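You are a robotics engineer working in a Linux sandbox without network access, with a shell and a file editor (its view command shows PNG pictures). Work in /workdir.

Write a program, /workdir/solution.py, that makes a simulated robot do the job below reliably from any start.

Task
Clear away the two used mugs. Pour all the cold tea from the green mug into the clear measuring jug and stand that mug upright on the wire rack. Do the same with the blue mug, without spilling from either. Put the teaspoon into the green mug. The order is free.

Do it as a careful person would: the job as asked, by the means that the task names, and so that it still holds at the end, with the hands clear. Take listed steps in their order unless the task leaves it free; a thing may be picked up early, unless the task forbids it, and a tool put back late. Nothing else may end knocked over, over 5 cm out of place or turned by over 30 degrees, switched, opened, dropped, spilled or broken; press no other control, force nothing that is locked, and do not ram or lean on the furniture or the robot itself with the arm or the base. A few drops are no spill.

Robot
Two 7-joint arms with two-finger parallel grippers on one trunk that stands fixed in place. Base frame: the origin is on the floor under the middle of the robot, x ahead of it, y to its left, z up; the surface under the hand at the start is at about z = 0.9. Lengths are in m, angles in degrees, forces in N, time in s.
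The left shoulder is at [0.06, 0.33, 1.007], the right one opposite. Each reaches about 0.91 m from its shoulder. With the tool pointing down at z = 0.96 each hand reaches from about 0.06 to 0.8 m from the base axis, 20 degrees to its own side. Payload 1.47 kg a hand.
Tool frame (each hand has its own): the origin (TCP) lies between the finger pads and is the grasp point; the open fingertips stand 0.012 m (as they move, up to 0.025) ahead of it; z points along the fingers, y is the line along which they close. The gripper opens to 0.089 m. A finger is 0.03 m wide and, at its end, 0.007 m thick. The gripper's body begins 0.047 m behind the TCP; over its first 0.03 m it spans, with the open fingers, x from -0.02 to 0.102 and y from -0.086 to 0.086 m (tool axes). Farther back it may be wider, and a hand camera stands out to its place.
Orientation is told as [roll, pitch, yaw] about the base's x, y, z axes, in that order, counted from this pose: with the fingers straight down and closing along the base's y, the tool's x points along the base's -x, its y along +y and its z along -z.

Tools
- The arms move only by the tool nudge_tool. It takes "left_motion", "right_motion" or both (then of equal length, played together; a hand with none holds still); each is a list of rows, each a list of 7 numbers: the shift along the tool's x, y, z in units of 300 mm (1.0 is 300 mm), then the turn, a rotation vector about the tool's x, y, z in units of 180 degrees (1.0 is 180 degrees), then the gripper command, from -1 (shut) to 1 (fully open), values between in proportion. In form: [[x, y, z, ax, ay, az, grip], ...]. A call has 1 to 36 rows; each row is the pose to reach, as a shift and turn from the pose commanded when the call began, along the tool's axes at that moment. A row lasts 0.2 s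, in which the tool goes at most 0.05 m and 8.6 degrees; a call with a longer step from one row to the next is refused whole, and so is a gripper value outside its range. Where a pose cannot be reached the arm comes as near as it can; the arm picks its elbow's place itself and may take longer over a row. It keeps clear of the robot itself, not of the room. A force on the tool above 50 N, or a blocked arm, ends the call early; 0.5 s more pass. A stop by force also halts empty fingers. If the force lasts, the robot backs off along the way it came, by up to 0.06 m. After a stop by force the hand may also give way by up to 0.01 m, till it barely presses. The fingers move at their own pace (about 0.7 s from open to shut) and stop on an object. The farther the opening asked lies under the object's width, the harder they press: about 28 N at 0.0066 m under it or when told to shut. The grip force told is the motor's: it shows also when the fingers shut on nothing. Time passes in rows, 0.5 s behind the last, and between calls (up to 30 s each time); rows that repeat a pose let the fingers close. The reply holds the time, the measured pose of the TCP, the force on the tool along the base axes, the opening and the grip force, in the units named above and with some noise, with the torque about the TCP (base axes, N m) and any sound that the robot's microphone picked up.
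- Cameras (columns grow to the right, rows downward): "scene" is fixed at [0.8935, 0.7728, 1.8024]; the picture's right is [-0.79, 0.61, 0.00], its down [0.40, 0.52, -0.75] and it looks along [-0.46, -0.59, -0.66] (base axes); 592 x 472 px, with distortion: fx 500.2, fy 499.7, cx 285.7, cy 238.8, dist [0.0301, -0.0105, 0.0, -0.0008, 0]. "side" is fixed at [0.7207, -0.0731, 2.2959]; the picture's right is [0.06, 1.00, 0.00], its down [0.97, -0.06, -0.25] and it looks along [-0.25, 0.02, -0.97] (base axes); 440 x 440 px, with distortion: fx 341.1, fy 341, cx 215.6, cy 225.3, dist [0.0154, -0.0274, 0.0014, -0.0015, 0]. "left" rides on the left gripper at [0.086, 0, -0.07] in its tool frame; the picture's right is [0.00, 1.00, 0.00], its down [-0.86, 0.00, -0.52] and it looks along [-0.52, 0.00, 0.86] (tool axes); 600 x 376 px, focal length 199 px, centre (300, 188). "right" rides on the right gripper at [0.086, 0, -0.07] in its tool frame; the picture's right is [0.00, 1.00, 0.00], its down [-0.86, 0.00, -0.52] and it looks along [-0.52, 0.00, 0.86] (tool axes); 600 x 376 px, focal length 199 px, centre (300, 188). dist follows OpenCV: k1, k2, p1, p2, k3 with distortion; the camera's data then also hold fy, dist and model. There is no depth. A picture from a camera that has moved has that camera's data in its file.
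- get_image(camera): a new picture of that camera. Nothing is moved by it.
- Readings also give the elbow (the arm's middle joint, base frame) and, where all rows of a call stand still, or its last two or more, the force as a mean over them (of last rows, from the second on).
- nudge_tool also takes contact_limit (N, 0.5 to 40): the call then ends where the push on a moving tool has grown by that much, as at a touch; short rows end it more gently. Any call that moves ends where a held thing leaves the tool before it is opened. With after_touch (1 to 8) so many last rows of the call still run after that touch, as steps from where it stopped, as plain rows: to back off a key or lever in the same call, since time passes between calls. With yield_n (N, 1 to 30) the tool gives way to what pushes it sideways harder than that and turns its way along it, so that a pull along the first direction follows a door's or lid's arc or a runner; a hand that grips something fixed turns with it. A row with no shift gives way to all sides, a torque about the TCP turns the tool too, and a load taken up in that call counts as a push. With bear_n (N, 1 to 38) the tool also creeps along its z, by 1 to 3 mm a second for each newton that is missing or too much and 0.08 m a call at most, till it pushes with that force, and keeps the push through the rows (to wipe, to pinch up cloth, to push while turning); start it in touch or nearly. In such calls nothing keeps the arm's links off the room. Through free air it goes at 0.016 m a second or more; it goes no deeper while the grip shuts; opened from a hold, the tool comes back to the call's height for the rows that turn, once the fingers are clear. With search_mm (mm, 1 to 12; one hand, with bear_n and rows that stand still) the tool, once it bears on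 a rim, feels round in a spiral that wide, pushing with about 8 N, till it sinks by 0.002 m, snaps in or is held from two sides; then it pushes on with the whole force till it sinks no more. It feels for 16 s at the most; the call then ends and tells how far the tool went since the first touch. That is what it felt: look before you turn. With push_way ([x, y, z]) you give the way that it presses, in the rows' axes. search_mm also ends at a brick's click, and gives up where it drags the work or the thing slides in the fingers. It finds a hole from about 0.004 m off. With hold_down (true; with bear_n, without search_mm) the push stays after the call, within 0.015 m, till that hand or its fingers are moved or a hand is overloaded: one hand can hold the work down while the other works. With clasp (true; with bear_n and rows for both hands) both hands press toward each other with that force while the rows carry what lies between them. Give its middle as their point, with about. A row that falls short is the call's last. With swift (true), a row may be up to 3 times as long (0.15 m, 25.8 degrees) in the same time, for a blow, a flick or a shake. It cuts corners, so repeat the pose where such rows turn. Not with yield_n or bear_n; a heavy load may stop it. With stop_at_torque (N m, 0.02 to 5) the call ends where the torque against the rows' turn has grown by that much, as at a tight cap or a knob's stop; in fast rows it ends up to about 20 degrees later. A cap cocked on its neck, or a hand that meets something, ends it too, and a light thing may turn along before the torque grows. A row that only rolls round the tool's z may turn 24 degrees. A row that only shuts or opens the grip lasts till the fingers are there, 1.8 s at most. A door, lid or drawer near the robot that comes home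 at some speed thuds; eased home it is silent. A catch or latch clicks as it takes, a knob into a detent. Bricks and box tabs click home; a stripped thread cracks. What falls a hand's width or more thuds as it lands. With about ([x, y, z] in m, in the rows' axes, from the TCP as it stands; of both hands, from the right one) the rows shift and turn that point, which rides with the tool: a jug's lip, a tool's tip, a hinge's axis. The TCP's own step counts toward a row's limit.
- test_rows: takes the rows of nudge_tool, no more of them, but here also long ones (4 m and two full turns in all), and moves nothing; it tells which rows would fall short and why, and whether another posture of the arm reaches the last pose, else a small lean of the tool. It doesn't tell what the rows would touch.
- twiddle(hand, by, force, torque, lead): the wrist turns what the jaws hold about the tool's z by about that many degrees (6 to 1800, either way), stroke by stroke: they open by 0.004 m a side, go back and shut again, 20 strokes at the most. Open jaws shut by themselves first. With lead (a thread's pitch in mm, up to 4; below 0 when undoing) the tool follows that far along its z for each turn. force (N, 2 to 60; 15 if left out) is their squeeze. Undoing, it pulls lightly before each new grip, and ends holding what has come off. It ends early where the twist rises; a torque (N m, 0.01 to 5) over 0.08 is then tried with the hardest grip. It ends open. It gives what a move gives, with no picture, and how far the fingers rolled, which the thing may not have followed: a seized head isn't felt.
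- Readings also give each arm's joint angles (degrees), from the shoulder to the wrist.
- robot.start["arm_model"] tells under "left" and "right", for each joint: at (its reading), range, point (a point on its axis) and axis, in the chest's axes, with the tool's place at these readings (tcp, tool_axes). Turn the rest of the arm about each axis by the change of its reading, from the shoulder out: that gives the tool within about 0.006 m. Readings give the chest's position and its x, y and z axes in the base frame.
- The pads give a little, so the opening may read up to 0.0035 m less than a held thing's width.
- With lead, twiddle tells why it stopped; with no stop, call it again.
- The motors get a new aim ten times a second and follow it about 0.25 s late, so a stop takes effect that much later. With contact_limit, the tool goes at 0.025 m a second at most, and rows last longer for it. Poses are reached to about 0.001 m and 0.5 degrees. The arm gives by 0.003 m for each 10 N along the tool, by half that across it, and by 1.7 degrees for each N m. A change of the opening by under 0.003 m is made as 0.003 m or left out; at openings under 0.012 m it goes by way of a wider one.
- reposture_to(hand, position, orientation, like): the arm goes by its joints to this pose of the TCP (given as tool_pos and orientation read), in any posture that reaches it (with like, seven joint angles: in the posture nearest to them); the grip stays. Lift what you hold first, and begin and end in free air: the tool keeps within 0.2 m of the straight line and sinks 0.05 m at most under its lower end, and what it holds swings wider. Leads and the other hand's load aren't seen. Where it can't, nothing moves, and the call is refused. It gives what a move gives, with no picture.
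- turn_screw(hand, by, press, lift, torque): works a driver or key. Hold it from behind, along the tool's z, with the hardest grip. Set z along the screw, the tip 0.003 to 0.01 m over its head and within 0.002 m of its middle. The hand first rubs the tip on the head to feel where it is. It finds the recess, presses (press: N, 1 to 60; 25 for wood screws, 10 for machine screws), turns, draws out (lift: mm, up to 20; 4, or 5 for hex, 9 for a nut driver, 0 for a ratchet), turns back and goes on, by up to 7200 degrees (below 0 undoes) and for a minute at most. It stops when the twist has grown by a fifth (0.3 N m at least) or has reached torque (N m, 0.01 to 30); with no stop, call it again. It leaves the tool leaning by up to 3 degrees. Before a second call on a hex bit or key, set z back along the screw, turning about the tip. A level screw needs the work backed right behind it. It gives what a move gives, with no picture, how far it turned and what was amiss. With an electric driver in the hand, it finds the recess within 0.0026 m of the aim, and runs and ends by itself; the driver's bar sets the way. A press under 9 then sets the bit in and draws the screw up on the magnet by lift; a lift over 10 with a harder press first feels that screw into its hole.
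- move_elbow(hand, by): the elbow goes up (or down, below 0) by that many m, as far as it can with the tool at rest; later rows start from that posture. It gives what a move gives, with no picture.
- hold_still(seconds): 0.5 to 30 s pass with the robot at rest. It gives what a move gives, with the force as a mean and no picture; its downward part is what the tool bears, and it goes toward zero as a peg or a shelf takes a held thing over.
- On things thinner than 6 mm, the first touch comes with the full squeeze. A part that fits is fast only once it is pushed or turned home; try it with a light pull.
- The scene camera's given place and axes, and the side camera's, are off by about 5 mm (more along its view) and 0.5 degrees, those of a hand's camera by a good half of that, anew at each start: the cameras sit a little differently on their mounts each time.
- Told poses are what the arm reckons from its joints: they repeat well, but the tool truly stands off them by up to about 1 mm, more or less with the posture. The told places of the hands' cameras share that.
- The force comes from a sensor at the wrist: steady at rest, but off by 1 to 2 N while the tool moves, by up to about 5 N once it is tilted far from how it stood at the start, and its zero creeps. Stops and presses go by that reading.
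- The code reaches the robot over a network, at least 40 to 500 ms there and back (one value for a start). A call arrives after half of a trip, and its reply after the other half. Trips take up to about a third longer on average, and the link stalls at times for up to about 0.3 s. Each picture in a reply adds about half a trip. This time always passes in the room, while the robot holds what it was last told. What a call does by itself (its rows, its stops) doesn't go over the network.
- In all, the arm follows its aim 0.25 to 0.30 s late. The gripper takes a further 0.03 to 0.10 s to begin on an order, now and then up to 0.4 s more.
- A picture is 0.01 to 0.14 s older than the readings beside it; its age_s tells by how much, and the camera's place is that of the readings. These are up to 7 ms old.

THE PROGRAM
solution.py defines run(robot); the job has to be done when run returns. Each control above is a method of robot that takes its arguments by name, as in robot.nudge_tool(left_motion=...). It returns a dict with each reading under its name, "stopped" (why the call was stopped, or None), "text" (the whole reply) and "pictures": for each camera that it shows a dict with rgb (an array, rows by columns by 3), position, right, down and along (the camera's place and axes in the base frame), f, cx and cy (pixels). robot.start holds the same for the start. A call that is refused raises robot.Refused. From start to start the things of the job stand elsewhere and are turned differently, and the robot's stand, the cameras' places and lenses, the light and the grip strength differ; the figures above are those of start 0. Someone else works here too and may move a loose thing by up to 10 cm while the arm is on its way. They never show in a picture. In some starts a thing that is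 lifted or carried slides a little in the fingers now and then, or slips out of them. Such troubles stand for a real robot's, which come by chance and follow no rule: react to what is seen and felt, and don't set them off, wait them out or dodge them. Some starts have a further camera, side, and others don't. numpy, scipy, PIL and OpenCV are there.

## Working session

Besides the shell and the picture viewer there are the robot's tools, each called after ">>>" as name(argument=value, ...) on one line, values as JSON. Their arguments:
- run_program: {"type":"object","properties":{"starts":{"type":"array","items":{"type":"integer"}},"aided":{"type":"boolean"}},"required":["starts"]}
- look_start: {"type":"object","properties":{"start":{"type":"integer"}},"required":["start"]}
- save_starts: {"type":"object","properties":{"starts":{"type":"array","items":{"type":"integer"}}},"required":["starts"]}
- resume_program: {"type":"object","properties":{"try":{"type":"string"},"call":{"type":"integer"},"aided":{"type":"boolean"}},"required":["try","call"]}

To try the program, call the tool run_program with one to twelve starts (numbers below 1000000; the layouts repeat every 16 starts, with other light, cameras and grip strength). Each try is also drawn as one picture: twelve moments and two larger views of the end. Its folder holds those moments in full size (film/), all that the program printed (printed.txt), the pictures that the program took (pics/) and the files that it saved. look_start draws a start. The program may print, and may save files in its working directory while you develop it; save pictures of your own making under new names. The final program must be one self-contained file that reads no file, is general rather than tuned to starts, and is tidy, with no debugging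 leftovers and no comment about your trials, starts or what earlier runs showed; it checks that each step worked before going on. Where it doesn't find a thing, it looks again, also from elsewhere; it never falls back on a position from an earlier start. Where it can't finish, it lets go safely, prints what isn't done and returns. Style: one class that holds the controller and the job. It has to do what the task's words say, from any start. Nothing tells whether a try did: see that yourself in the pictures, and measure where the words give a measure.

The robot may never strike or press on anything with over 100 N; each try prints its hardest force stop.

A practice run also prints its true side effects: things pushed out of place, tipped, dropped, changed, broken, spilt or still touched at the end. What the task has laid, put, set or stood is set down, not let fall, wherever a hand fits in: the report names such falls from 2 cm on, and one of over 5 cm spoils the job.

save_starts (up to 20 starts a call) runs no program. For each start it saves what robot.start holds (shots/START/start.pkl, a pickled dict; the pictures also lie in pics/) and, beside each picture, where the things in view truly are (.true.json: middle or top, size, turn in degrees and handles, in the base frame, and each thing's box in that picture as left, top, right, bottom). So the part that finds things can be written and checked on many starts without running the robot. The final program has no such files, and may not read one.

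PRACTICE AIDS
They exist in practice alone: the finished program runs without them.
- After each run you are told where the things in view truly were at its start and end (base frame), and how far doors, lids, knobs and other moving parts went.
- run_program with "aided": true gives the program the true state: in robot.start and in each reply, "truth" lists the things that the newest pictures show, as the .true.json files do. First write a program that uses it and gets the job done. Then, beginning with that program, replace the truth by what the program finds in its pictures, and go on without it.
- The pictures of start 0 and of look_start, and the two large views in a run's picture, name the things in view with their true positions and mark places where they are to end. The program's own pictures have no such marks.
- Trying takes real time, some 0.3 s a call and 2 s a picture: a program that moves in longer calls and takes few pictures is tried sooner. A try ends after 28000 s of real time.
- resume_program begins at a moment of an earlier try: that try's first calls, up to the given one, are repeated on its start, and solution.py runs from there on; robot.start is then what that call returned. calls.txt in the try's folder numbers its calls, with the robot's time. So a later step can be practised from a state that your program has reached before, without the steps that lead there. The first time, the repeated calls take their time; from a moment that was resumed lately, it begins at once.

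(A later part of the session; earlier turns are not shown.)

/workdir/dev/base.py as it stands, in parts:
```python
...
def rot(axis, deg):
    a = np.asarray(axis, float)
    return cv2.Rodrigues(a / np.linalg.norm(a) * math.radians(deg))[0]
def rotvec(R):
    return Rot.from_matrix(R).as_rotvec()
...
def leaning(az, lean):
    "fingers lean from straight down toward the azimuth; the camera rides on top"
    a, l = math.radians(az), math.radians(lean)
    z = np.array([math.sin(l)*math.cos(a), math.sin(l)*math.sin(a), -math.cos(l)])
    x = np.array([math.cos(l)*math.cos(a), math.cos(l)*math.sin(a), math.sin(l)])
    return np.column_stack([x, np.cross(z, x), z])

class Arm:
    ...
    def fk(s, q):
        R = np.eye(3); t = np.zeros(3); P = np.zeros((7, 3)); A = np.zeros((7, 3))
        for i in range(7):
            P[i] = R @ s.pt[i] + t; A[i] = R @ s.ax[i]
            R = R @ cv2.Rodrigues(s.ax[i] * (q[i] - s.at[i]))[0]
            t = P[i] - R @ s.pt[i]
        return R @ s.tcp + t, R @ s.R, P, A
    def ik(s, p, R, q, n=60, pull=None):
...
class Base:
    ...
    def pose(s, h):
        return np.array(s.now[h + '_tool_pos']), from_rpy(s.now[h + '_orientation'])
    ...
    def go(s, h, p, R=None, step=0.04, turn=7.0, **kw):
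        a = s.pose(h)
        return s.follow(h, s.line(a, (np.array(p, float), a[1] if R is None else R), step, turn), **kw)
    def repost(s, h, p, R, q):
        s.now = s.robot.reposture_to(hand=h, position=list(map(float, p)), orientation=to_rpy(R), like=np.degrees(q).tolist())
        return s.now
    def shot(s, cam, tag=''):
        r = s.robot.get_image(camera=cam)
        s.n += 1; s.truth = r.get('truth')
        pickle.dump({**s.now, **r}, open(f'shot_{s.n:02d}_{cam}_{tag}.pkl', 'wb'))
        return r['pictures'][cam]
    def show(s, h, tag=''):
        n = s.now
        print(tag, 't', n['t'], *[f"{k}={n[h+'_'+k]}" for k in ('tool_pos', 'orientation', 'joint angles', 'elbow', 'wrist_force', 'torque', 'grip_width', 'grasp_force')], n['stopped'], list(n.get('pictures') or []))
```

View /workdir/dev/t.png

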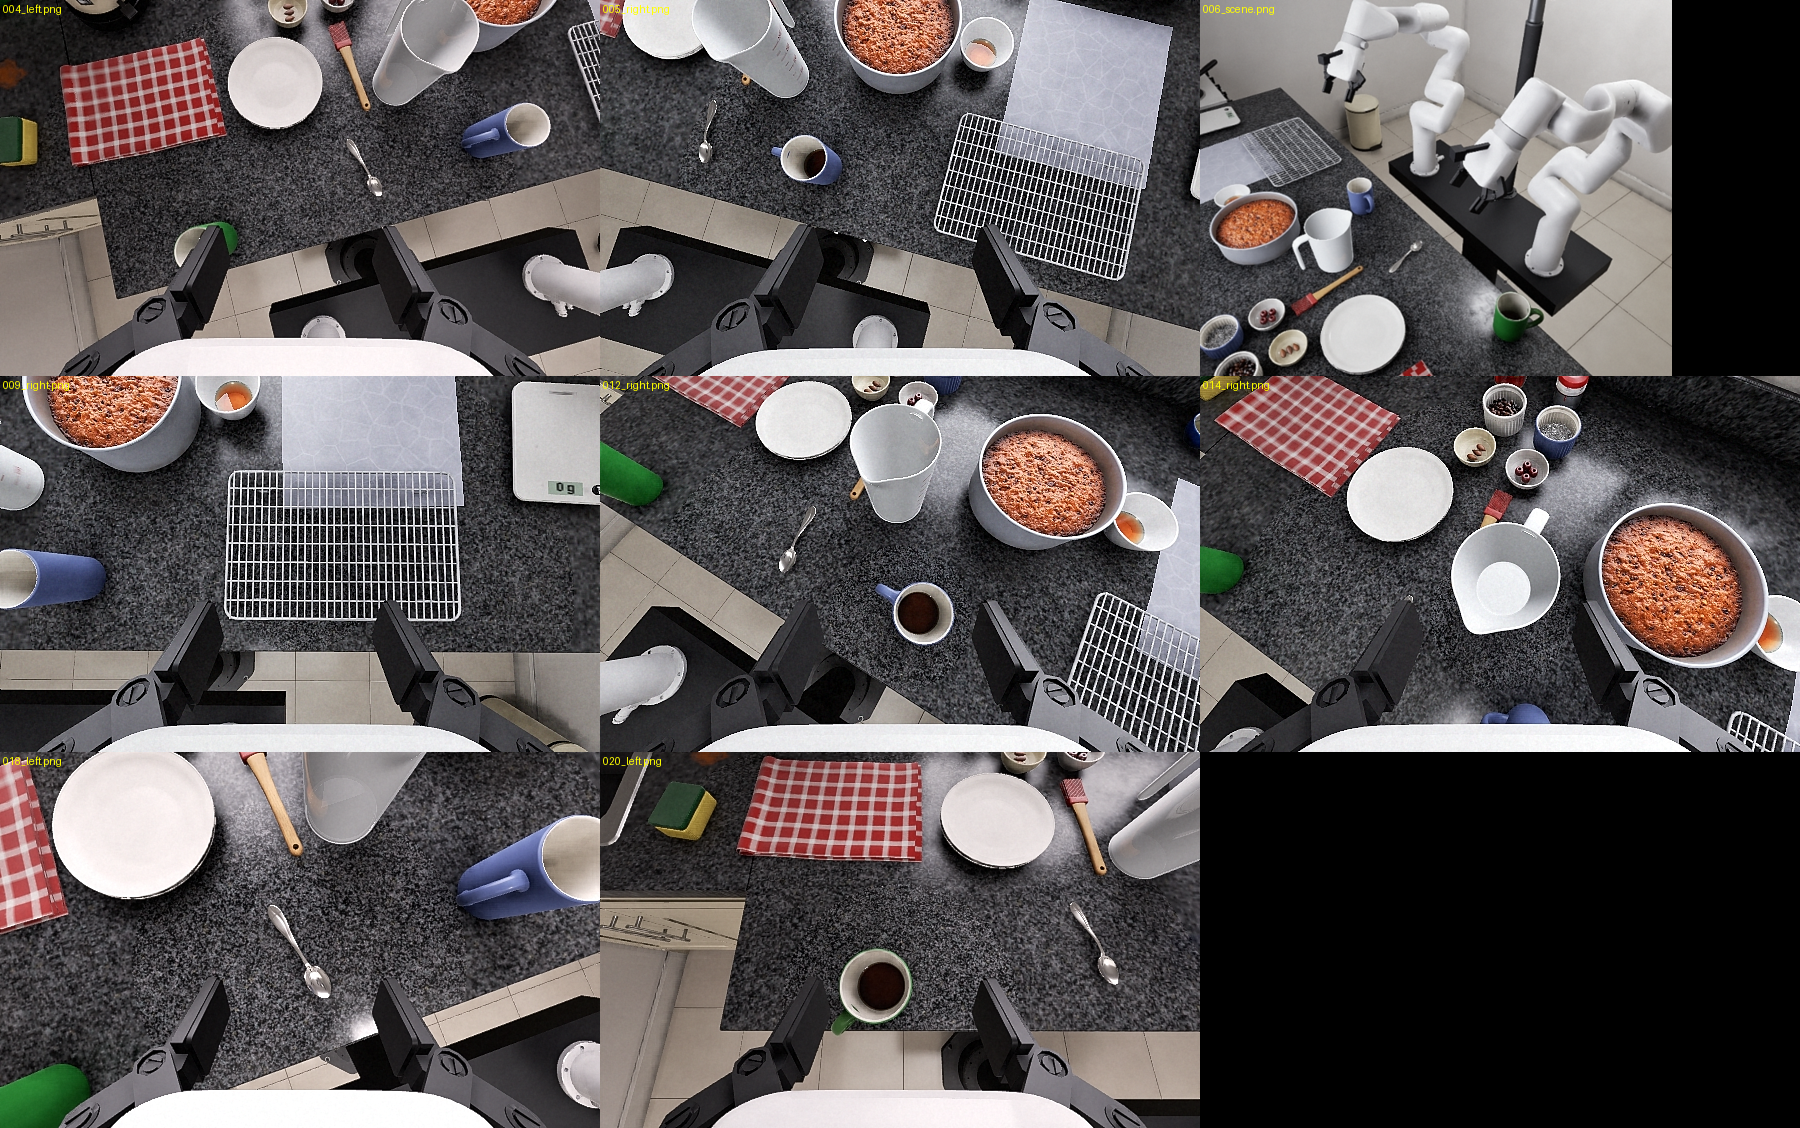

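```bash
cd /workdir; cat > dev/pour.py <<'E'
def dirv(az): return np.array([math.cos(math.radians(az)), math.sin(math.radians(az)), 0.0])
def azim(v): return math.degrees(math.atan2(v[1], v[0]))
def wrap(a): return (a + 180) % 360 - 180
LEAN, DEPTH = 45.0, 0.02
def hand_points(width=0.078):
    P = []
    def box(xs, ys, zs, n=3):
        for x in np.linspace(*xs, n):
            for y in np.linspace(*ys, n):
                for z in np.linspace(*zs, n): P.append((x, y, z))
    for s in (-1, 1):
        box((-.015, .015), (s*width/2, s*(width/2+.012)), (-.045, .016))
        box((-.02, .02), (s*.04, s*.086), (-.09, -.047))
    box((-.038, .038), (-.052, .052), (-.16, -.047), 5)
    box((-.07, -.038), (-.02, .02), (-.12, -.065))
    box((.068, .104), (-.018, .018), (-.10, -.058))
    box((-.045, .045), (-.045, .045), (-.29, -.16), 4)
    return np.array(P)
def pour_pose(jug, heading, side, tilt, phi=45.0, high=0.035, back=0.012, follow=1.0):
    lipdir = dirv(side * phi)
    Rm = rot(np.cross([0, 0, 1], lipdir), tilt) if tilt else np.eye(3)
    Rt = Rm @ leaning(0, LEAN)
    mid = (rot(np.cross([0, 0, 1], lipdir), 60) @ leaning(0, LEAN))[:, 2]
    Rz = rot([0, 0, 1], heading - (follow * azim(Rt[:, 2]) + (1 - follow) * azim(mid)))
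    way = Rz @ lipdir
    h = high + min(0.095 * max(math.cos(math.radians(tilt)), 0), 0.05 / max(math.tan(math.radians(min(tilt, 89.9))), 1e-3))*0.9
    lip = np.array([jug[0], jug[1], 1.045 + h]) - back * way
    return lip - Rz @ Rm @ (0.039 * lipdir + [0, 0, DEPTH]), Rz @ Rt
E
cat > dev/p1.py <<'E'
import sys; sys.path.insert(0,'dev')
exec(open('dev/base.py').read()); exec(open('dev/pour.py').read())
np.set_printoptions(precision=3,suppress=True,linewidth=150)
s=pickle.load(open('shots/0/start.pkl','rb')); a=Arm(s,'right')
H=hand_points()
for jug in [(0.65,0.02),(0.70,0.07)]:
 for phi,follow in [(45,1),(45,.5),(60,1)]:
  for side in (1,-1):
    print(jug,phi,follow,side)
    q=np.radians([22.7, 0.3, 8.9, 107.1, -2.2, 27.8, 3.0])
    hd=azim(np.array(jug)-[0.06,-0.33])
    for t in range(0,121,5):
        p,R=pour_pose(jug,hd,side,t,phi,follow=follow)
        q,e=a.ik(p,R,q)
        W=H@R.T+p
        r=np.hypot(*(W[:,:2]-jug).T)
        clr=np.hypot(np.maximum(r-0.075,0),np.maximum(W[:,2]-1.045,0)).min()
        if t%30==0: print('  ',t,p,np.degrees(q).round(),round(e,4),'clr',round(clr,3),'wrist',a.fk(q)[2][4])
E
python3 dev/p1.py
```

```text
(0.65, 0.02) 45 1 1
   0 [ 0.637 -0.029  1.145] [ 20.   4.   7. 103.   4.  28.  -7.] 0.0 clr 0.079 wrist [ 0.437 -0.138  1.267]
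   30 [ 0.671 -0.032  1.156] [ 18.  19.  10.  74.  -1.  57. -49.] 0.0 clr 0.074 wrist [ 0.504 -0.124  1.331]
   60 [0.695 0.001 1.13 ] [ 14.  21.  17.  80.  -6.  42. -97.] 0.0 clr 0.04 wrist [ 0.512 -0.108  1.277]
   90 [0.682 0.017 1.119] [  12.   15.   17.  104.  -15.    1. -115.] 0.0002 clr 0.022 wrist [ 0.473 -0.122  1.178]
   120 [0.66  0.02  1.124] [  47.   22.  -21.  116.   -6.  -42. -130.] 0.0 clr 0.0 wrist [ 0.451 -0.122  1.069]
(0.65, 0.02) 45 1 -1
   0 [0.601 0.033 1.145] [ 24.   4.  10. 103.  -7.  28.   8.] 0.0 clr 0.079 wrist [ 0.41  -0.093  1.267]
   30 [0.614 0.063 1.156] [30. 19.  8. 74. -7. 58. 53.] 0.0 clr 0.074 wrist [ 0.457 -0.043  1.331]
   60 [0.654 0.069 1.13 ] [ 35.  21.  -0.  80.  -3.  42. 103.] 0.0 clr 0.04 wrist [ 0.476 -0.046  1.277]
   90 [0.663 0.049 1.119] [ 38.  15.  -7. 105.  -2.   1. 129.] 0.0001 clr 0.022 wrist [ 0.449 -0.084  1.177]
   120 [0.655 0.029 1.124] [ 33.  20.  -2. 116.   1. -42. 143.] 0.0 clr 0.0 wrist [ 0.438 -0.101  1.068]
(0.65, 0.02) 45 0.5 1
   0 [ 0.672 -0.026  1.145] [ 11.  21.   7.  76.  38.  60. -67.] 0.0002 clr 0.079 wrist [ 0.543 -0.188  1.299]
   30 [ 0.689 -0.02   1.156] [ 19.  29.   4.  58.  14.  68. -78.] 0.0003 clr 0.074 wrist [ 0.548 -0.139  1.337]
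   60 [0.695 0.001 1.13 ] [  23.   21.    5.   80.    1.   42. -101.] 0.0 clr 0.04 wrist [ 0.51  -0.103  1.277]
   90 [0.681 0.012 1.119] [ 38.  14. -13. 103. -35.   4. -86.] 0.0001 clr 0.022 wrist [ 0.472 -0.121  1.192]
   120 [0.66  0.018 1.124] [ 91.  68. -98. 113. -29. -42. -49.] 0.0 clr 0.0 wrist [ 0.451 -0.133  1.148]
(0.65, 0.02) 45 0.5 -1
   0 [0.621 0.062 1.145] [ 37.  21.  11.  75. -46.  63.  70.] 0.0001 clr 0.079 wrist [0.418 0.024 1.302]
   30 [0.633 0.073 1.156] [ 32.  29.  14.  57. -25.  69.  82.] 0.0003 clr 0.074 wrist [0.465 0.002 1.339]
   60 [0.654 0.069 1.13 ] [ 24.  21.  14.  79. -11.  42. 107.] 0.0 clr 0.04 wrist [ 0.479 -0.05   1.278]
   90 [0.658 0.051 1.119] [  8.  15.  28. 105.  16.   2. 100.] 0.0 clr 0.022 wrist [ 0.447 -0.084  1.183]
   120 [0.653 0.029 1.124] [-30.  48.  81. 116.  10. -36.  87.] 0.0 clr 0.0 wrist [ 0.427 -0.094  1.1  ]
(0.65, 0.02) 60 1 1
   0 [ 0.651 -0.031  1.145] [ 20.   6.   7. 101.   5.  28.  -8.] 0.0001 clr 0.079 wrist [ 0.449 -0.138  1.267]
   30 [ 0.682 -0.026  1.156] [ 17.  16.  10.  82.   0.  44. -50.] 0.0003 clr 0.07 wrist [ 0.497 -0.128  1.304]
   60 [0.695 0.    1.13 ] [ 13.  17.  16.  93.  -4.  22. -88.] 0.0 clr 0.035 wrist [ 0.491 -0.118  1.236]
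   90 [0.681 0.014 1.119] [  23.   16.    3.  110.  -14.  -15. -101.] 0.0001 clr 0.009 wrist [ 0.468 -0.129  1.136]
   120 [0.66  0.019 1.124] [  39.   26.  -12.  115.   -2.  -53. -124.] 0.0 clr 0.0 wrist [ 0.455 -0.113  1.037]
(0.65, 0.02) 60 1 -1
   0 [0.606 0.045 1.145] [ 25.   6.  11. 101.  -9.  28.  10.] 0.0 clr 0.079 wrist [ 0.417 -0.083  1.267]
   30 [0.625 0.07  1.156] [30. 16.  7. 82. -8. 45. 54.] 0.0003 clr 0.07 wrist [ 0.45  -0.048  1.305]
   60 [0.654 0.069 1.13 ] [34. 16. -0. 93. -7. 22. 95.] 0.0 clr 0.035 wrist [ 0.458 -0.061  1.236]
   90 [0.66  0.05  1.119] [ 45.  16. -14. 110.  -5. -15. 121.] 0.0001 clr 0.009 wrist [ 0.445 -0.091  1.136]
   120 [0.654 0.029 1.124] [ 40.  26. -10. 115.  -0. -53. 136.] 0.0 clr 0.0 wrist [ 0.448 -0.1    1.036]
(0.7, 0.07) 45 1 1
   0 [0.689 0.02  1.145] [22. 18.  8. 85. -0. 32. -3.] 0.0 clr 0.079 wrist [ 0.493 -0.097  1.266]
   30 [0.722 0.019 1.156] [ 22.  43.  13.  36.  -8.  71. -46.] 0.0002 clr 0.074 wrist [ 0.559 -0.08   1.33 ]
   60 [0.745 0.052 1.13 ] [  29.   69.    6.   -0.   -4.   76. -101.] 0.0272 clr 0.04 wrist [ 0.571 -0.051  1.263]
   90 [0.732 0.068 1.119] [  37.  115.    6.   -0.   -7.  146. -135.] 0.8765 clr 0.022 wrist [0.528 0.023 0.76 ]
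   120 [0.71  0.07  1.124] [  36.  103.    8.   -0.   -7.  154. -156.] 0.8733 clr 0.0 wrist [0.567 0.037 0.893]
(0.7, 0.07) 45 1 -1
   0 [0.65  0.081 1.145] [ 26.  18.  12.  85. -11.  32.  10.] 0.0 clr 0.079 wrist [ 0.464 -0.05   1.267]
   30 [0.663 0.112 1.156] [35. 43.  5. 36. -7. 71. 51.] 0.0002 clr 0.074 wrist [0.506 0.004 1.331]
   60 [0.703 0.119 1.13 ] [ 35.  69.  -4.  -0.   2.  76. 101.] 0.0266 clr 0.04 wrist [0.534 0.007 1.264]
   90 [0.712 0.1   1.119] [ 29. 115.  -4.  -0.   5. 149. 133.] 0.8823 clr 0.022 wrist [ 0.573 -0.046  0.761]
   120 [0.705 0.079 1.124] [ 29. 103.  -6.  -0.   5. 154. 152.] 0.8723 clr 0.0 wrist [ 0.605 -0.023  0.893]
(0.7, 0.07) 45 0.5 1
   0 [0.724 0.025 1.145] [ 13.  42.  12.  45.  29.  66. -57.] 0.0002 clr 0.079 wrist [ 0.601 -0.15   1.291]
   30 [0.74  0.031 1.156] [ 21.  56.  24.  15.  -8.  82. -70.] 0.0287 clr 0.074 wrist [ 0.582 -0.106  1.317]
   60 [0.745 0.052 1.13 ] [  29.   69.    7.   -0.   -5.   76. -101.] 0.0272 clr 0.04 wrist [ 0.571 -0.051  1.263]
   90 [0.731 0.063 1.119] [  33.  106.   -5.   -0.  -18.  156. -134.] 0.8753 clr 0.022 wrist [0.576 0.01  0.856]
   120 [0.71  0.068 1.124] [  33.  109.  -13.   -0.  -34.  149. -157.] 0.8875 clr 0.0 wrist [0.565 0.009 0.823]
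(0.7, 0.07) 45 0.5 -1
   0 [0.67  0.111 1.145] [ 42.  42.   7.  44. -43.  70.  61.] 0.0002 clr 0.079 wrist [0.462 0.074 1.294]
   30 [0.682 0.123 1.156] [ 48.  47. -24.  32.   5.  74.  70.] 0.0282 clr 0.074 wrist [0.49  0.04  1.318]
   60 [0.703 0.119 1.13 ] [ 35.  69.  -7.  -0.   5.  76. 101.] 0.0266 clr 0.04 wrist [0.535 0.007 1.264]
   90 [0.707 0.101 1.119] [ 31. 106.   5.  -0.  18. 156. 134.] 0.875 clr 0.022 wrist [ 0.591 -0.014  0.859]
   120 [0.703 0.079 1.124] [ 31. 109.  14.  -0.  34. 149. 156.] 0.8867 clr 0.0 wrist [ 0.586 -0.022  0.824]
(0.7, 0.07) 60 1 1
   0 [0.702 0.019 1.145] [22. 21.  8. 82.  0. 33. -4.] 0.0 clr 0.079 wrist [ 0.505 -0.097  1.266]
   30 [0.733 0.025 1.156] [ 19.  35.  14.  54.  -7.  54. -47.] 0.0 clr 0.07 wrist [ 0.552 -0.085  1.304]
   60 [0.745 0.051 1.13 ] [ 15.  33.  20.  70. -14.  30. -82.] 0.0 clr 0.035 wrist [ 0.548 -0.078  1.236]
   90 [0.732 0.065 1.119] [ 23.  29.   4.  89. -30.  -9. -86.] 0.0 clr 0.009 wrist [ 0.533 -0.098  1.142]
   120 [0.71  0.069 1.124] [  54.   41.  -35.   96.   -6.  -46. -104.] 0.0 clr 0.0 wrist [ 0.522 -0.089  1.044]
(0.7, 0.07) 60 1 -1
   0 [0.655 0.094 1.145] [ 26.  21.  12.  82. -13.  34.  12.] 0.0 clr 0.079 wrist [ 0.47  -0.039  1.267]
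   30 [0.674 0.119 1.156] [34. 35.  5. 54. -8. 54. 53.] 0.0 clr 0.07 wrist [ 0.501 -0.001  1.305]
   60 [0.703 0.119 1.13 ] [37. 31. -2. 70. -3. 30. 92.] 0.0 clr 0.035 wrist [ 0.507 -0.012  1.236]
   90 [0.709 0.101 1.119] [ 39.  29.  -6.  91.   4.  -9. 111.] 0.0 clr 0.009 wrist [ 0.49  -0.035  1.135]
   120 [0.703 0.079 1.124] [ 28.  36.   7.  97.   2. -46. 125.] 0.0 clr 0.0 wrist [ 0.493 -0.043  1.037]
```

```bash
cd /workdir; cat > dev/e2.py <<'E'
def truth(b, name):
    return [t for t in b.truth if t['name'] == name]
def home(b):
    for h, sg in (('right', -1), ('left', 1)):
        q = np.radians([20, -40, 0, 125, 0, 40, 0])
        p, R, _, _ = b.arm[h].fk(q)
        b.repost(h, p, R, q)
def run(robot):
    b = Base(robot); b.truth = robot.start['truth']
    mugs = sorted(truth(b, 'mug'), key=lambda t: t['centre'][1])
    j = truth(b, 'measuring jug')[0]; jug = (np.array(j['centre']) - 0.015 * dirv(j['yaw']))[:2]
    rack = truth(b, 'rack')[0]
    home(b)
    m = mugs[0]; h = 'right'; S = np.array([0.06, -0.33])
    c = np.array(m['centre']) - 0.019 * dirv(m['yaw']); c[2] = 0.995 - DEPTH
    rad = azim(c[:2] - S)
    az = min((a for a in range(-180, 180, 5) if abs(math.sin(math.radians(a - m['yaw']))) < math.sin(math.radians(40))), key=lambda a: abs(wrap(a - rad)))
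    side = -1 if wrap(m['yaw'] - az) > 0 else 1
    print('az', az, 'rad', rad, 'side', side)
    R = leaning(az, LEAN)
    b.go(h, c + [0, 0, 0.12], R); b.shot(h, 'above')
    b.go(h, c + [0, 0, 0.05], R); b.shot(h, 'near'); b.show(h)
    b.go(h, c, R, contact_limit=6); b.show(h, 'down'); b.shot(h, 'round')
    b.follow(h, [b.pose(h)], grip=-1); b.show(h, 'shut'); b.shot(h, 'shut'); b.shot('scene')
    b.go(h, c + [0, 0, 0.17], R, step=0.02); b.now = robot.hold_still(seconds=1); b.show(h, 'up'); b.shot(h, 'up')
    hd = azim(jug - S)
    phi = lambda t: float(np.interp(t, [45, 105], [65, 45]))
    pp = lambda t: pour_pose(jug, hd, side, t, phi(t), high=0.04)
    b.go(h, *pp(0), step=0.02, turn=4); b.now = robot.hold_still(seconds=1); b.show(h, 'over'); b.shot(h, 'over')
    t0 = 0
    for t in (30, 50, 60, 70, 80, 90, 95, 100, 105, 110):
        b.follow(h, [pp(u) for u in np.arange(t0 + 2.5, t + .1, 2.5)]); t0 = t
        b.now = robot.hold_still(seconds=1); b.show(h, f'tilt{t}'); b.shot(h, f'tilt{t}')
        if t in (60, 80, 110): b.shot('left'); b.shot('scene')
    b.follow(h, [pp(u) for u in np.arange(t0 - 4, -.1, -4)] + [pp(0)])
    b.now = robot.hold_still(seconds=1); b.show(h, 'back'); b.shot(h, 'back')
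    g = np.array(rack['top']) + [0, -0.07, 0.075]
    R = leaning(azim(g[:2] - S), LEAN)
    b.go(h, g + [0, 0, 0.14], R); b.shot(h, 'rack')
    b.go(h, g + [0, 0, 0.015], R); b.show(h)
    b.go(h, g + [0, 0, -0.015], R, step=0.003, contact_limit=3); b.show(h, 'set')
    b.follow(h, [b.pose(h)], grip=1); b.show(h, 'open')
    b.go(h, g + [0, 0, 0.12], R); b.shot(h, 'done')
E
cat dev/base.py dev/pour.py dev/e2.py > solution.py
```

```text
(no output)
```

>>> run_program(starts=[0], aided=true)

```text
start 0: the program ran to its end; ended at 85 s after 63 calls; force stops 0; side effects: none; picture: runs/004_start0/film.png
truly, at the start (base frame, m): mug middle [0.403, 0.49, 0.947], turned 137.0 degrees; measuring jug middle [0.665, 0.02, 0.972], turned 0.0 degrees; rack top [0.538, -0.573, 0.918], turned 90.0 degrees; mug middle [0.477, -0.102, 0.947], turned 90.0 degrees; teaspoon middle [0.487, 0.141, 0.906], turned -167.0 degrees
truly, at the end (base frame, m): mug middle [0.403, 0.49, 0.947], turned 137.0 degrees; measuring jug middle [0.665, 0.02, 0.972], turned 0.0 degrees; rack top [0.538, -0.573, 0.918], turned 90.0 degrees; mug middle [0.557, -0.644, 0.965], turned 0.0 degrees; teaspoon middle [0.487, 0.141, 0.906], turned -167.0 degrees; cooling rack middle [0.538, -0.573, 0.909], turned 90.0 degrees; baking paper middle [0.798, -0.63, 0.9], its own corners [[0.605, -0.469, 0.901], [0.611, -0.799, 0.9], [0.991, -0.791, 0.901], [0.984, -0.461, 0.9]], 100% lying open; small bowl middle [0.8, -0.38, 0.925], turned -90.0 degrees; kitchen scale middle [0.722, -0.965, 0.909], turned -93.0 degrees; kitchen scale tare button middle [0.633, -1.016, 0.919], slid to -0.0 (shut 0.0, open 0.002)
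truly, parts that move: kitchen scale tare button slides from 0 (shut) to 2 (open) mm: -0 at the start, -0 to -0 on the way, -0 at the end
p_force=27.9 None []
tilt95 t 54.0 tool_pos=[0.6624, 0.0454, 1.1254] orientation=[-61.4, -32.1, 104.4] joint angles=[43.2, 15.0, -7.8, 107.0, 26.0, -8.7, 103.7] elbow=[0.1571, -0.2489, 1.2771] wrist_force=[0.2, 0.0, -3.9] torque=[-0.02, -0.06, -0.05] grip_width=0.0792 grasp_force=27.9 None []
tilt100 t 57.2 tool_pos=[0.6606, 0.042, 1.1277] orientation=[-63.8, -36.9, 104.2] joint angles=[31.0, 14.9, 6.0, 109.1, 25.5, -14.6, 105.9] elbow=[0.165, -0.261, 1.2772] wrist_force=[0.0, -0.1, -3.8] torque=[-0.03, -0.06, -0.07] grip_width=0.0792 grasp_force=28.2 None []
tilt105 t 60.4 tool_pos=[0.6603, 0.0393, 1.128] orientation=[-66.0, -41.6, 104.3] joint angles=[21.8, 15.8, 15.7, 111.0, 21.2, -20.2, 112.0] elbow=[0.1739, -0.2693, 1.2747] wrist_force=[0.0, -0.3, -4.4] torque=[0.04, -0.12, -0.04] grip_width=0.0792 grasp_force=27.8 None []
tilt110 t 63.6 tool_pos=[0.6585, 0.0355, 1.1284] orientation=[-71.2, -45.6, 106.9] joint angles=[11.4, 18.2, 27.5, 113.0, 18.9, -28.6, 113.9] elbow=[0.1878, -0.2791, 1.2711] wrist_force=[-0.1, 0.0, -4.5] torque=[0.04, -0.14, -0.09] grip_width=0.0792 grasp_force=27.4 None []
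back t 73.3 tool_pos=[0.6072, 0.0495, 1.1499] orientation=[-0.4, 44.8, -149.7] joint angles=[51.5, 7.3, -17.2, 99.0, -2.0, 29.4, 6.2] elbow=[0.126, -0.2721, 1.2911] wrist_force=[-0.4, 0.3, -3.4] torque=[-0.04, -0.1, -0.1] grip_width=0.0792 grasp_force=27.2 None []
 t 79.7 tool_pos=[0.537, -0.6439, 1.0074] orientation=[0.4, 44.8, 146.8] joint angles=[22.5, -4.9, -58.3, 134.2, -23.9, 3.8, 19.1] elbow=[0.0801, -0.3699, 1.301] wrist_force=[-0.1, 0.1, -3.3] torque=[-0.05, 0.02, -0.05] grip_width=0.0792 grasp_force=28.0 None []
stopped stopped in row 7 (right hand): the force on the tool changed by as much as was asked; the commanded pose now lies on the row's line, as far along as the tool got
set t 81.8 tool_pos=[0.5382, -0.6424, 0.9938] orientation=[0.5, 44.8, 146.9] joint angles=[24.8, -2.5, -60.4, 135.5, -18.8, 1.1, 15.5] elbow=[0.091, -0.3659, 1.301] wrist_force=[0.1, -0.3, -2.3] torque=[0.04, 0.05, -0.01] grip_width=0.0792 grasp_force=27.8 stopped in row 7 (right hand): the force on the tool changed by as much as was asked; the commanded pose now lies on the row's line, as far along as the tool got []
open t 82.9 tool_pos=[0.5385, -0.6428, 0.9939] orientation=[-0.3, 45.0, 146.3] joint angles=[26.2, -2.5, -61.5, 135.7, -15.5, 0.6, 12.9] elbow=[0.091, -0.3659, 1.301] wrist_force=[-0.2, 0.1, 0.6] torque=[0.01, 0.02, -0.03] grip_width=0.0883 grasp_force=0.1 None []
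```

```bash
cd /workdir; R=runs/004_start0; sed 's/joint angles=[^]]*] elbow=[^]]*]//; s/orientation=[^]]*]//' $R/printed.txt | cut -c1-200 | head -16; cat > dev/shots.py <<'E'
import sys,glob,pickle,re
from PIL import Image, ImageDraw
R=sys.argv[1]; pat=sys.argv[2] if len(sys.argv)>2 else ''; cols=int(sys.argv[3]) if len(sys.argv)>3 else 4; W=int(sys.argv[4]) if len(sys.argv)>4 else 450
fs=[f for f in sorted(glob.glob(R+'/shot_*.pkl')) if re.search(pat,f.split('/')[-1])]
H=W*376//600
im=Image.new('RGB',(W*cols,H*((len(fs)+cols-1)//cols)))
for j,f in enumerate(fs):
    p=Image.fromarray(list(pickle.load(open(f,'rb'))['pictures'].values())[0]['rgb'])
    p.thumbnail((W,H)); ImageDraw.Draw(p).text((3,3),f.split('/')[-1][5:-4],fill=(255,255,0)); im.paste(p,((j%cols)*W,(j//cols)*H))
im.save('dev/t.png')
E
python3 dev/shots.py $R '' 5 380
```

```text
az 55 rad 26.61998479352747 side -1
 t 10.6 tool_pos=[0.477, -0.1221, 1.0253]   wrist_force=[-0.5, 0.1, -0.7] torque=[0.05, -0.12, -0.11] grip_width=0.0888 grasp_force=0.0 None []
down t 13.6 tool_pos=[0.4768, -0.1213, 0.9748]   wrist_force=[0.0, 0.2, -0.7] torque=[0.05, -0.05, -0.05] grip_width=0.0888 grasp_force=0.0 None []
shut t 15.6 tool_pos=[0.4766, -0.1213, 0.975]   wrist_force=[-0.1, -0.2, -1.3] torque=[0.15, -0.12, -0.07] grip_width=0.0792 grasp_force=28.2 None []
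up t 20.5 tool_pos=[0.4768, -0.1205, 1.1449]   wrist_force=[-0.5, -0.2, -4.9] torque=[0.12, -0.15, -0.09] grip_width=0.0792 grasp_force=28.1 None []
over t 25.4 tool_pos=[0.6087, 0.0483, 1.1511]   wrist_force=[0.0, 0.0, -4.3] torque=[0.01, -0.08, -0.06] grip_width=0.0792 grasp_force=27.3 None []
tilt30 t 30.6 tool_pos=[0.6288, 0.0723, 1.1612]   wrist_force=[-0.1, 0.1, -4.3] torque=[-0.05, -0.1, -0.07] grip_width=0.0792 grasp_force=27.9 None []
tilt50 t 34.8 tool_pos=[0.6474, 0.0721, 1.1399]   wrist_force=[-0.1, 0.0, -4.2] torque=[-0.07, -0.08, -0.06] grip_width=0.0792 grasp_force=28.0 None []
tilt60 t 38.4 tool_pos=[0.6545, 0.0688, 1.1344]   wrist_force=[-0.1, -0.3, -4.4] torque=[-0.03, -0.09, -0.04] grip_width=0.0792 grasp_force=27.6 None []
tilt70 t 42.5 tool_pos=[0.6585, 0.0631, 1.1312]   wrist_force=[-0.2, 0.1, -4.3] torque=[-0.08, -0.08, -0.09] grip_width=0.0792 grasp_force=27.4 None []
tilt80 t 46.0 tool_pos=[0.661, 0.0565, 1.1282]   wrist_force=[-0.1, -0.5, -4.5] torque=[0.01, -0.11, -0.03] grip_width=0.0792 grasp_force=28.0 None []
tilt90 t 50.1 tool_pos=[0.6616, 0.05, 1.124]   wrist_force=[-0.1, 0.0, -4.2] torque=[-0.01, -0.1, -0.08] grip_width=0.0792 grasp_force=27.9 None []
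tilt95 t 54.0 tool_pos=[0.6624, 0.0454, 1.1254]   wrist_force=[0.2, 0.0, -3.9] torque=[-0.02, -0.06, -0.05] grip_width=0.0792 grasp_force=27.9 None []
tilt100 t 57.2 tool_pos=[0.6606, 0.042, 1.1277]   wrist_force=[0.0, -0.1, -3.8] torque=[-0.03, -0.06, -0.07] grip_width=0.0792 grasp_force=28.2 None []
tilt105 t 60.4 tool_pos=[0.6603, 0.0393, 1.128]   wrist_force=[0.0, -0.3, -4.4] torque=[0.04, -0.12, -0.04] grip_width=0.0792 grasp_force=27.8 None []
tilt110 t 63.6 tool_pos=[0.6585, 0.0355, 1.1284]   wrist_force=[-0.1, 0.0, -4.5] torque=[0.04, -0.14, -0.09] grip_width=0.0792 grasp_force=27.4 None []
```

View /workdir/dev/t.png

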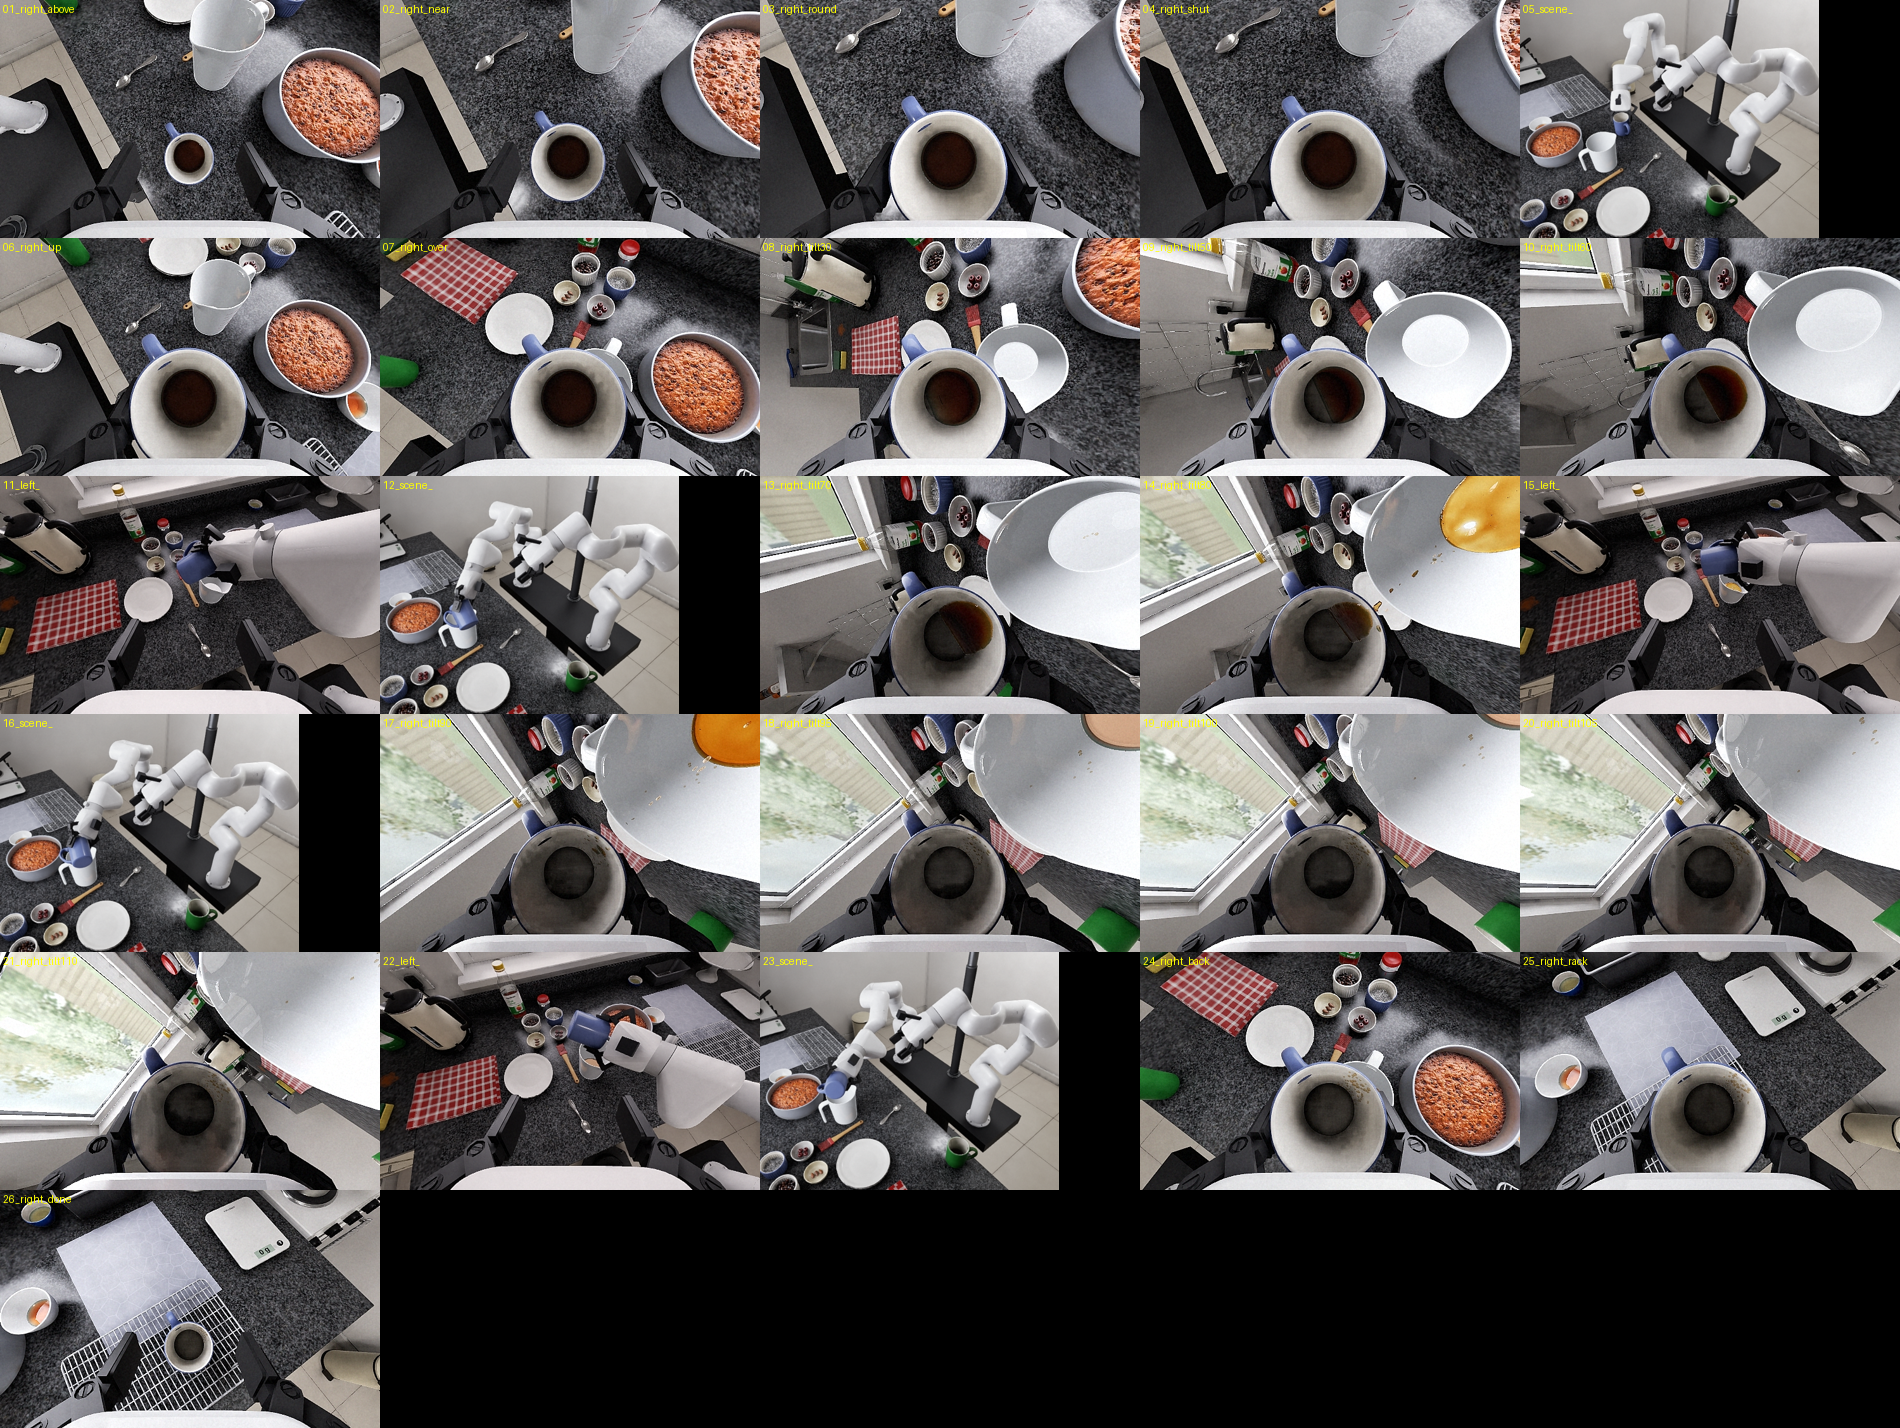

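```bash
cd /workdir; cat > dev/e3.py <<'E'
def truth(b, name):
    return [t for t in b.truth if t['name'] == name]
def home(b):
    for h, sg in (('right', -1), ('left', 1)):
        q = np.radians([15, -55, 0, 125, 0, 65, 0])
        p, R, _, _ = b.arm[h].fk(q)
        b.repost(h, p, R, q); b.show(h)
def run(robot):
    b = Base(robot); b.truth = robot.start['truth']
    mugs = sorted(truth(b, 'mug'), key=lambda t: t['centre'][1])
    sp = truth(b, 'teaspoon')[0]
    home(b); b.shot('left'); b.shot('right')
    h = 'right'; az = sp['yaw']; d = dirv(az)
    R = leaning(az, 45)
    corner = np.array([-0.015, 0, 0.025])
    g = np.array(sp['centre']) - 0.032 * d; g[2] = 0.9
    tcp = g - R @ corner
    b.go(h, tcp + [0, 0, 0.2], R, grip=-0.3); b.shot(h, 'above'); b.show(h)
    b.go(h, tcp + [0, 0, 0.06], R); b.shot(h, 'near')
    b.go(h, tcp + [0, 0, 0.012], R); b.show(h, 'low')
    b.go(h, tcp + [0, 0, -0.01], R, step=0.002, contact_limit=3); b.show(h, 'touch'); b.shot(h, 'touch'); print(tcp)
    b.go(h, b.pose(h)[0] + [0, 0, 0.003], R); b.show(h, 'back')
    b.follow(h, [b.pose(h)], grip=-1); b.show(h, 'shut'); b.shot(h, 'shut'); b.shot('scene')
    b.go(h, tcp + [0, 0, 0.22], R, step=0.02); b.show(h, 'up'); b.shot(h, 'up'); b.shot('left'); print(truth(b, 'teaspoon'))
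    tip = R.T @ (g + 0.101 * d + [0, 0, 0.006] - tcp)
    m = mugs[0]; c = np.array(m['centre']) - 0.019 * dirv(m['yaw']); c[2] = 0.995
    R2 = leaning(az, -23); way = R2 @ R.T @ d
    b.go(h, c + [0, 0, 0.05] - R2 @ tip, R2); b.show(h, 'over'); b.shot(h, 'over'); b.shot('left'); b.shot('scene'); print(truth(b, 'teaspoon'))
    b.go(h, c - R2 @ tip); 
    b.go(h, c + 0.012 * d + [0, 0, -0.1] - R2 @ tip, step=0.003, contact_limit=2); b.show(h, 'in'); print('tip', b.pose(h)[0] + b.pose(h)[1] @ tip); b.shot(h, 'in'); b.shot('scene'); print(truth(b, 'teaspoon'))
    b.follow(h, [b.pose(h)], grip=-0.2); b.show(h, 'open'); b.shot(h, 'open'); print(truth(b, 'teaspoon'))
    b.go(h, b.pose(h)[0] - 0.1 * R2[:, 2]); b.shot(h, 'off'); b.shot('scene')
    b.go(h, c + [0, 0, 0.15], leaning(az, 45), grip=1); b.shot(h, 'check')
E
cat dev/base.py dev/pour.py dev/e3.py > solution.py
```

```text
(no output)
```

>>> run_program(starts=[13], aided=true)

```text
start 13: the program crashed; ended at 0 s after 1 calls; force stops 0; side effects: none; picture: runs/005_start13/film.png
truly, at the start (base frame, m): mug middle [0.413, 0.301, 0.947], turned 76.0 degrees; measuring jug middle [0.615, 0.02, 0.972], turned 0.0 degrees; rack top [0.45, -0.4, 0.918], turned -90.0 degrees; mug middle [0.414, -0.084, 0.947], turned 11.0 degrees; teaspoon middle [0.381, 0.065, 0.906], turned 54.0 degrees; cooling rack middle [0.45, -0.4, 0.909], turned -90.0 degrees
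truly, at the end (base frame, m): mug middle [0.413, 0.301, 0.947], turned 76.0 degrees; measuring jug middle [0.615, 0.02, 0.972], turned 0.0 degrees; rack top [0.45, -0.4, 0.918], turned -90.0 degrees; mug middle [0.414, -0.084, 0.947], turned 11.0 degrees; teaspoon middle [0.381, 0.065, 0.906], turned 54.0 degrees; cooling rack middle [0.45, -0.4, 0.909], turned -90.0 degrees
Traceback (most recent call last):
  File "solution.py", line 129, in run
    home(b); b.shot('left'); b.shot('right')
    ~~~~^^^
  File "solution.py", line 124, in home
    b.repost(h, p, R, q); b.show(h)
    ~~~~~~~~^^^^^^^^^^^^
  File "solution.py", line 80, in repost
    s.now = s.robot.reposture_to(hand=h, position=list(map(float, p)), orientation=to_rpy(R), like=np.degrees(q).tolist())
            ~~~~~~~~~~~~~~~~~~~~^^^^^^^^^^^^^^^^^^^^^^^^^^^^^^^^^^^^^^^^^^^^^^^^^^^^^^^^^^^^^^^^^^^^^^^^^^^^^^^^^^^^^^^^^^
Refused: it found no way there; nothing moved
```

```bash
cd /workdir; cat >> dev/pour.py <<'E'
def truth(b, name):
    return [t for t in b.truth if t['name'] == name]
def home(b):
    rows = {}
    for h, sg in (('right', -1), ('left', 1)):
        a = b.pose(h)
        ways = [a, (np.array([0.36, 0.28 * sg, 1.25]), leaning(180, 0)), (np.array([0.36, 0.28 * sg, 1.25]), leaning(-95 * sg, 0)), (np.array([0.35, 0.25 * sg, 1.24]), leaning(-10 * sg, 42))]
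        P = []
        for u, v, n in zip(ways, ways[1:], (6, 11, 14)):
            w = rotvec(u[1].T @ v[1])
            P += [(u[0] + (v[0] - u[0]) * k / n, u[1] @ cv2.Rodrigues(w * k / n)[0]) for k in range(1, n + 1)]
        rows[h + '_motion'] = b.rows(h, P, 1.0)
    b.now = b.robot.nudge_tool(**rows)
    for h in ('right', 'left'): b.show(h, 'home')
E
python3 - <<'E'
import re
s=open('/workdir/dev/e3.py').read()
open('/workdir/dev/e3.py','w').write(s[s.index('def run'):])
E
cat dev/base.py dev/pour.py dev/e3.py > solution.py
```

```text
(no output)
```

>>> run_program(starts=[13], aided=true)

```text
start 13: the program ran to its end; ended at 38 s after 32 calls; force stops 0; side effects: none; picture: runs/006_start13/film.png
truly, at the start (base frame, m): mug middle [0.413, 0.301, 0.947], turned 76.0 degrees; measuring jug middle [0.615, 0.02, 0.972], turned 0.0 degrees; rack top [0.45, -0.4, 0.918], turned -90.0 degrees; mug middle [0.414, -0.084, 0.947], turned 11.0 degrees; teaspoon middle [0.381, 0.065, 0.906], turned 54.0 degrees; cooling rack middle [0.45, -0.4, 0.909], turned -90.0 degrees
truly, at the end (base frame, m): mug middle [0.413, 0.301, 0.947], turned 76.0 degrees; measuring jug middle [0.615, 0.02, 0.972], turned 0.0 degrees; rack top [0.45, -0.4, 0.918], turned -90.0 degrees; mug middle [0.414, -0.084, 0.947], turned 11.0 degrees; teaspoon middle [0.383, -0.104, 0.969], turned 53.0 degrees; cooling rack middle [0.45, -0.4, 0.909], turned -90.0 degrees; pastry brush middle [0.662, 0.105, 0.906], turned 4.0 degrees; fruit cake middle [0.736, -0.2, 0.93]; cake tin middle [0.735, -0.2, 0.937], turned -90.0 degrees; side plate middle [0.658, 0.279, 0.916], turned -70.0 degrees
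truly, parts that move: top drawer slides from 0 (shut) to 475 (open) mm: 0 at the start, 0 to 0 on the way, 0 at the end; left middle cupboard door turns from 0 (shut) to 108 (open) degrees: 0 at the start, 0 to 0 on the way, 0 at the end
0.5, -0.2] torque=[0.05, -0.01, 0.02] grip_width=0.0308 grasp_force=0.0 None []
shut t 17.1 tool_pos=[0.3578, 0.0332, 0.9309] orientation=[-0.2, 45.4, -125.8] joint angles=[83.8, -12.3, -29.7, 159.0, 17.5, -14.6, -21.0] elbow=[0.084, -0.3511, 1.3031] wrist_force=[-0.2, -0.5, 0.0] torque=[0.05, -0.04, 0.0] grip_width=0.0137 grasp_force=28.2 None []
up t 20.2 tool_pos=[0.3581, 0.0334, 1.1478] orientation=[0.2, 44.7, -125.9] joint angles=[42.5, -31.7, 6.4, 136.4, 12.6, 31.0, -12.9] elbow=[-0.025, -0.3999, 1.284] wrist_force=[-0.2, -0.3, -0.4] torque=[0.05, -0.03, 0.0] grip_width=0.0137 grasp_force=27.3 None []
[{'name': 'teaspoon', 'centre': [0.382, 0.065, 1.122], 'size': [0.138, 0.028, 0.013], 'yaw': 53.0, 'tilt': 2, 'foot_top_z': [1.114, 1.131], 'handles': [[0.367, 0.045, 1.123]]}]
over t 23.2 tool_pos=[0.3839, -0.1031, 1.1541] orientation=[-0.2, -22.9, -126.0] joint angles=[35.9, 6.7, 3.5, 76.4, -6.7, 119.0, -16.6] elbow=[0.1281, -0.277, 1.2921] wrist_force=[-0.1, 0.6, -0.3] torque=[-0.07, -0.01, 0.02] grip_width=0.0137 grasp_force=28.3 None []
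[{'name': 'teaspoon', 'centre': [0.379, -0.111, 1.108], 'size': [0.138, 0.028, 0.013], 'yaw': 53.0, 'tilt': 70, 'foot_top_z': [1.04, 1.175], 'handles': [[0.374, -0.117, 1.132]]}]
stopped stopped in row 31 (right hand): the force on the tool changed by as much as was asked; the commanded pose now lies on the row's line, as far along as the tool got
in t 31.6 tool_pos=[0.3889, -0.0958, 1.0165] orientation=[-0.2, -23.0, -126.0] joint angles=[35.0, 4.5, 4.1, 101.9, -5.9, 95.9, -14.2] elbow=[0.1199, -0.2838, 1.2951] wrist_force=[0.0, 0.6, -0.3] torque=[-0.08, 0.0, 0.03] grip_width=0.0133 grasp_force=27.8 stopped in row 31 (right hand): the force on the tool changed by as much as was asked; the commanded pose now lies on the row's line, as far along as the tool got []
tip [ 0.40029121 -0.07957395  0.90795093]
[{'name': 'teaspoon', 'centre': [0.385, -0.103, 0.971], 'size': [0.138, 0.028, 0.013], 'yaw': 53.0, 'tilt': 67, 'foot_top_z': [0.905, 1.038], 'handles': [[0.379, -0.11, 0.995]]}]
open t 33.1 tool_pos=[0.3891, -0.0957, 1.0166] orientation=[-0.2, -22.9, -126.0] joint angles=[35.0, 4.6, 4.1, 101.8, -5.9, 95.9, -14.2] elbow=[0.1199, -0.2838, 1.2951] wrist_force=[0.0, 0.5, -0.2] torque=[-0.08, 0.0, 0.02] grip_width=0.036 grasp_force=0.2 None []
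[{'name': 'teaspoon', 'centre': [0.383, -0.104, 0.969], 'size': [0.138, 0.028, 0.013], 'yaw': 53.0, 'tilt': 66, 'foot_top_z': [0.903, 1.035], 'handles': [[0.377, -0.112, 0.993]]}]
```

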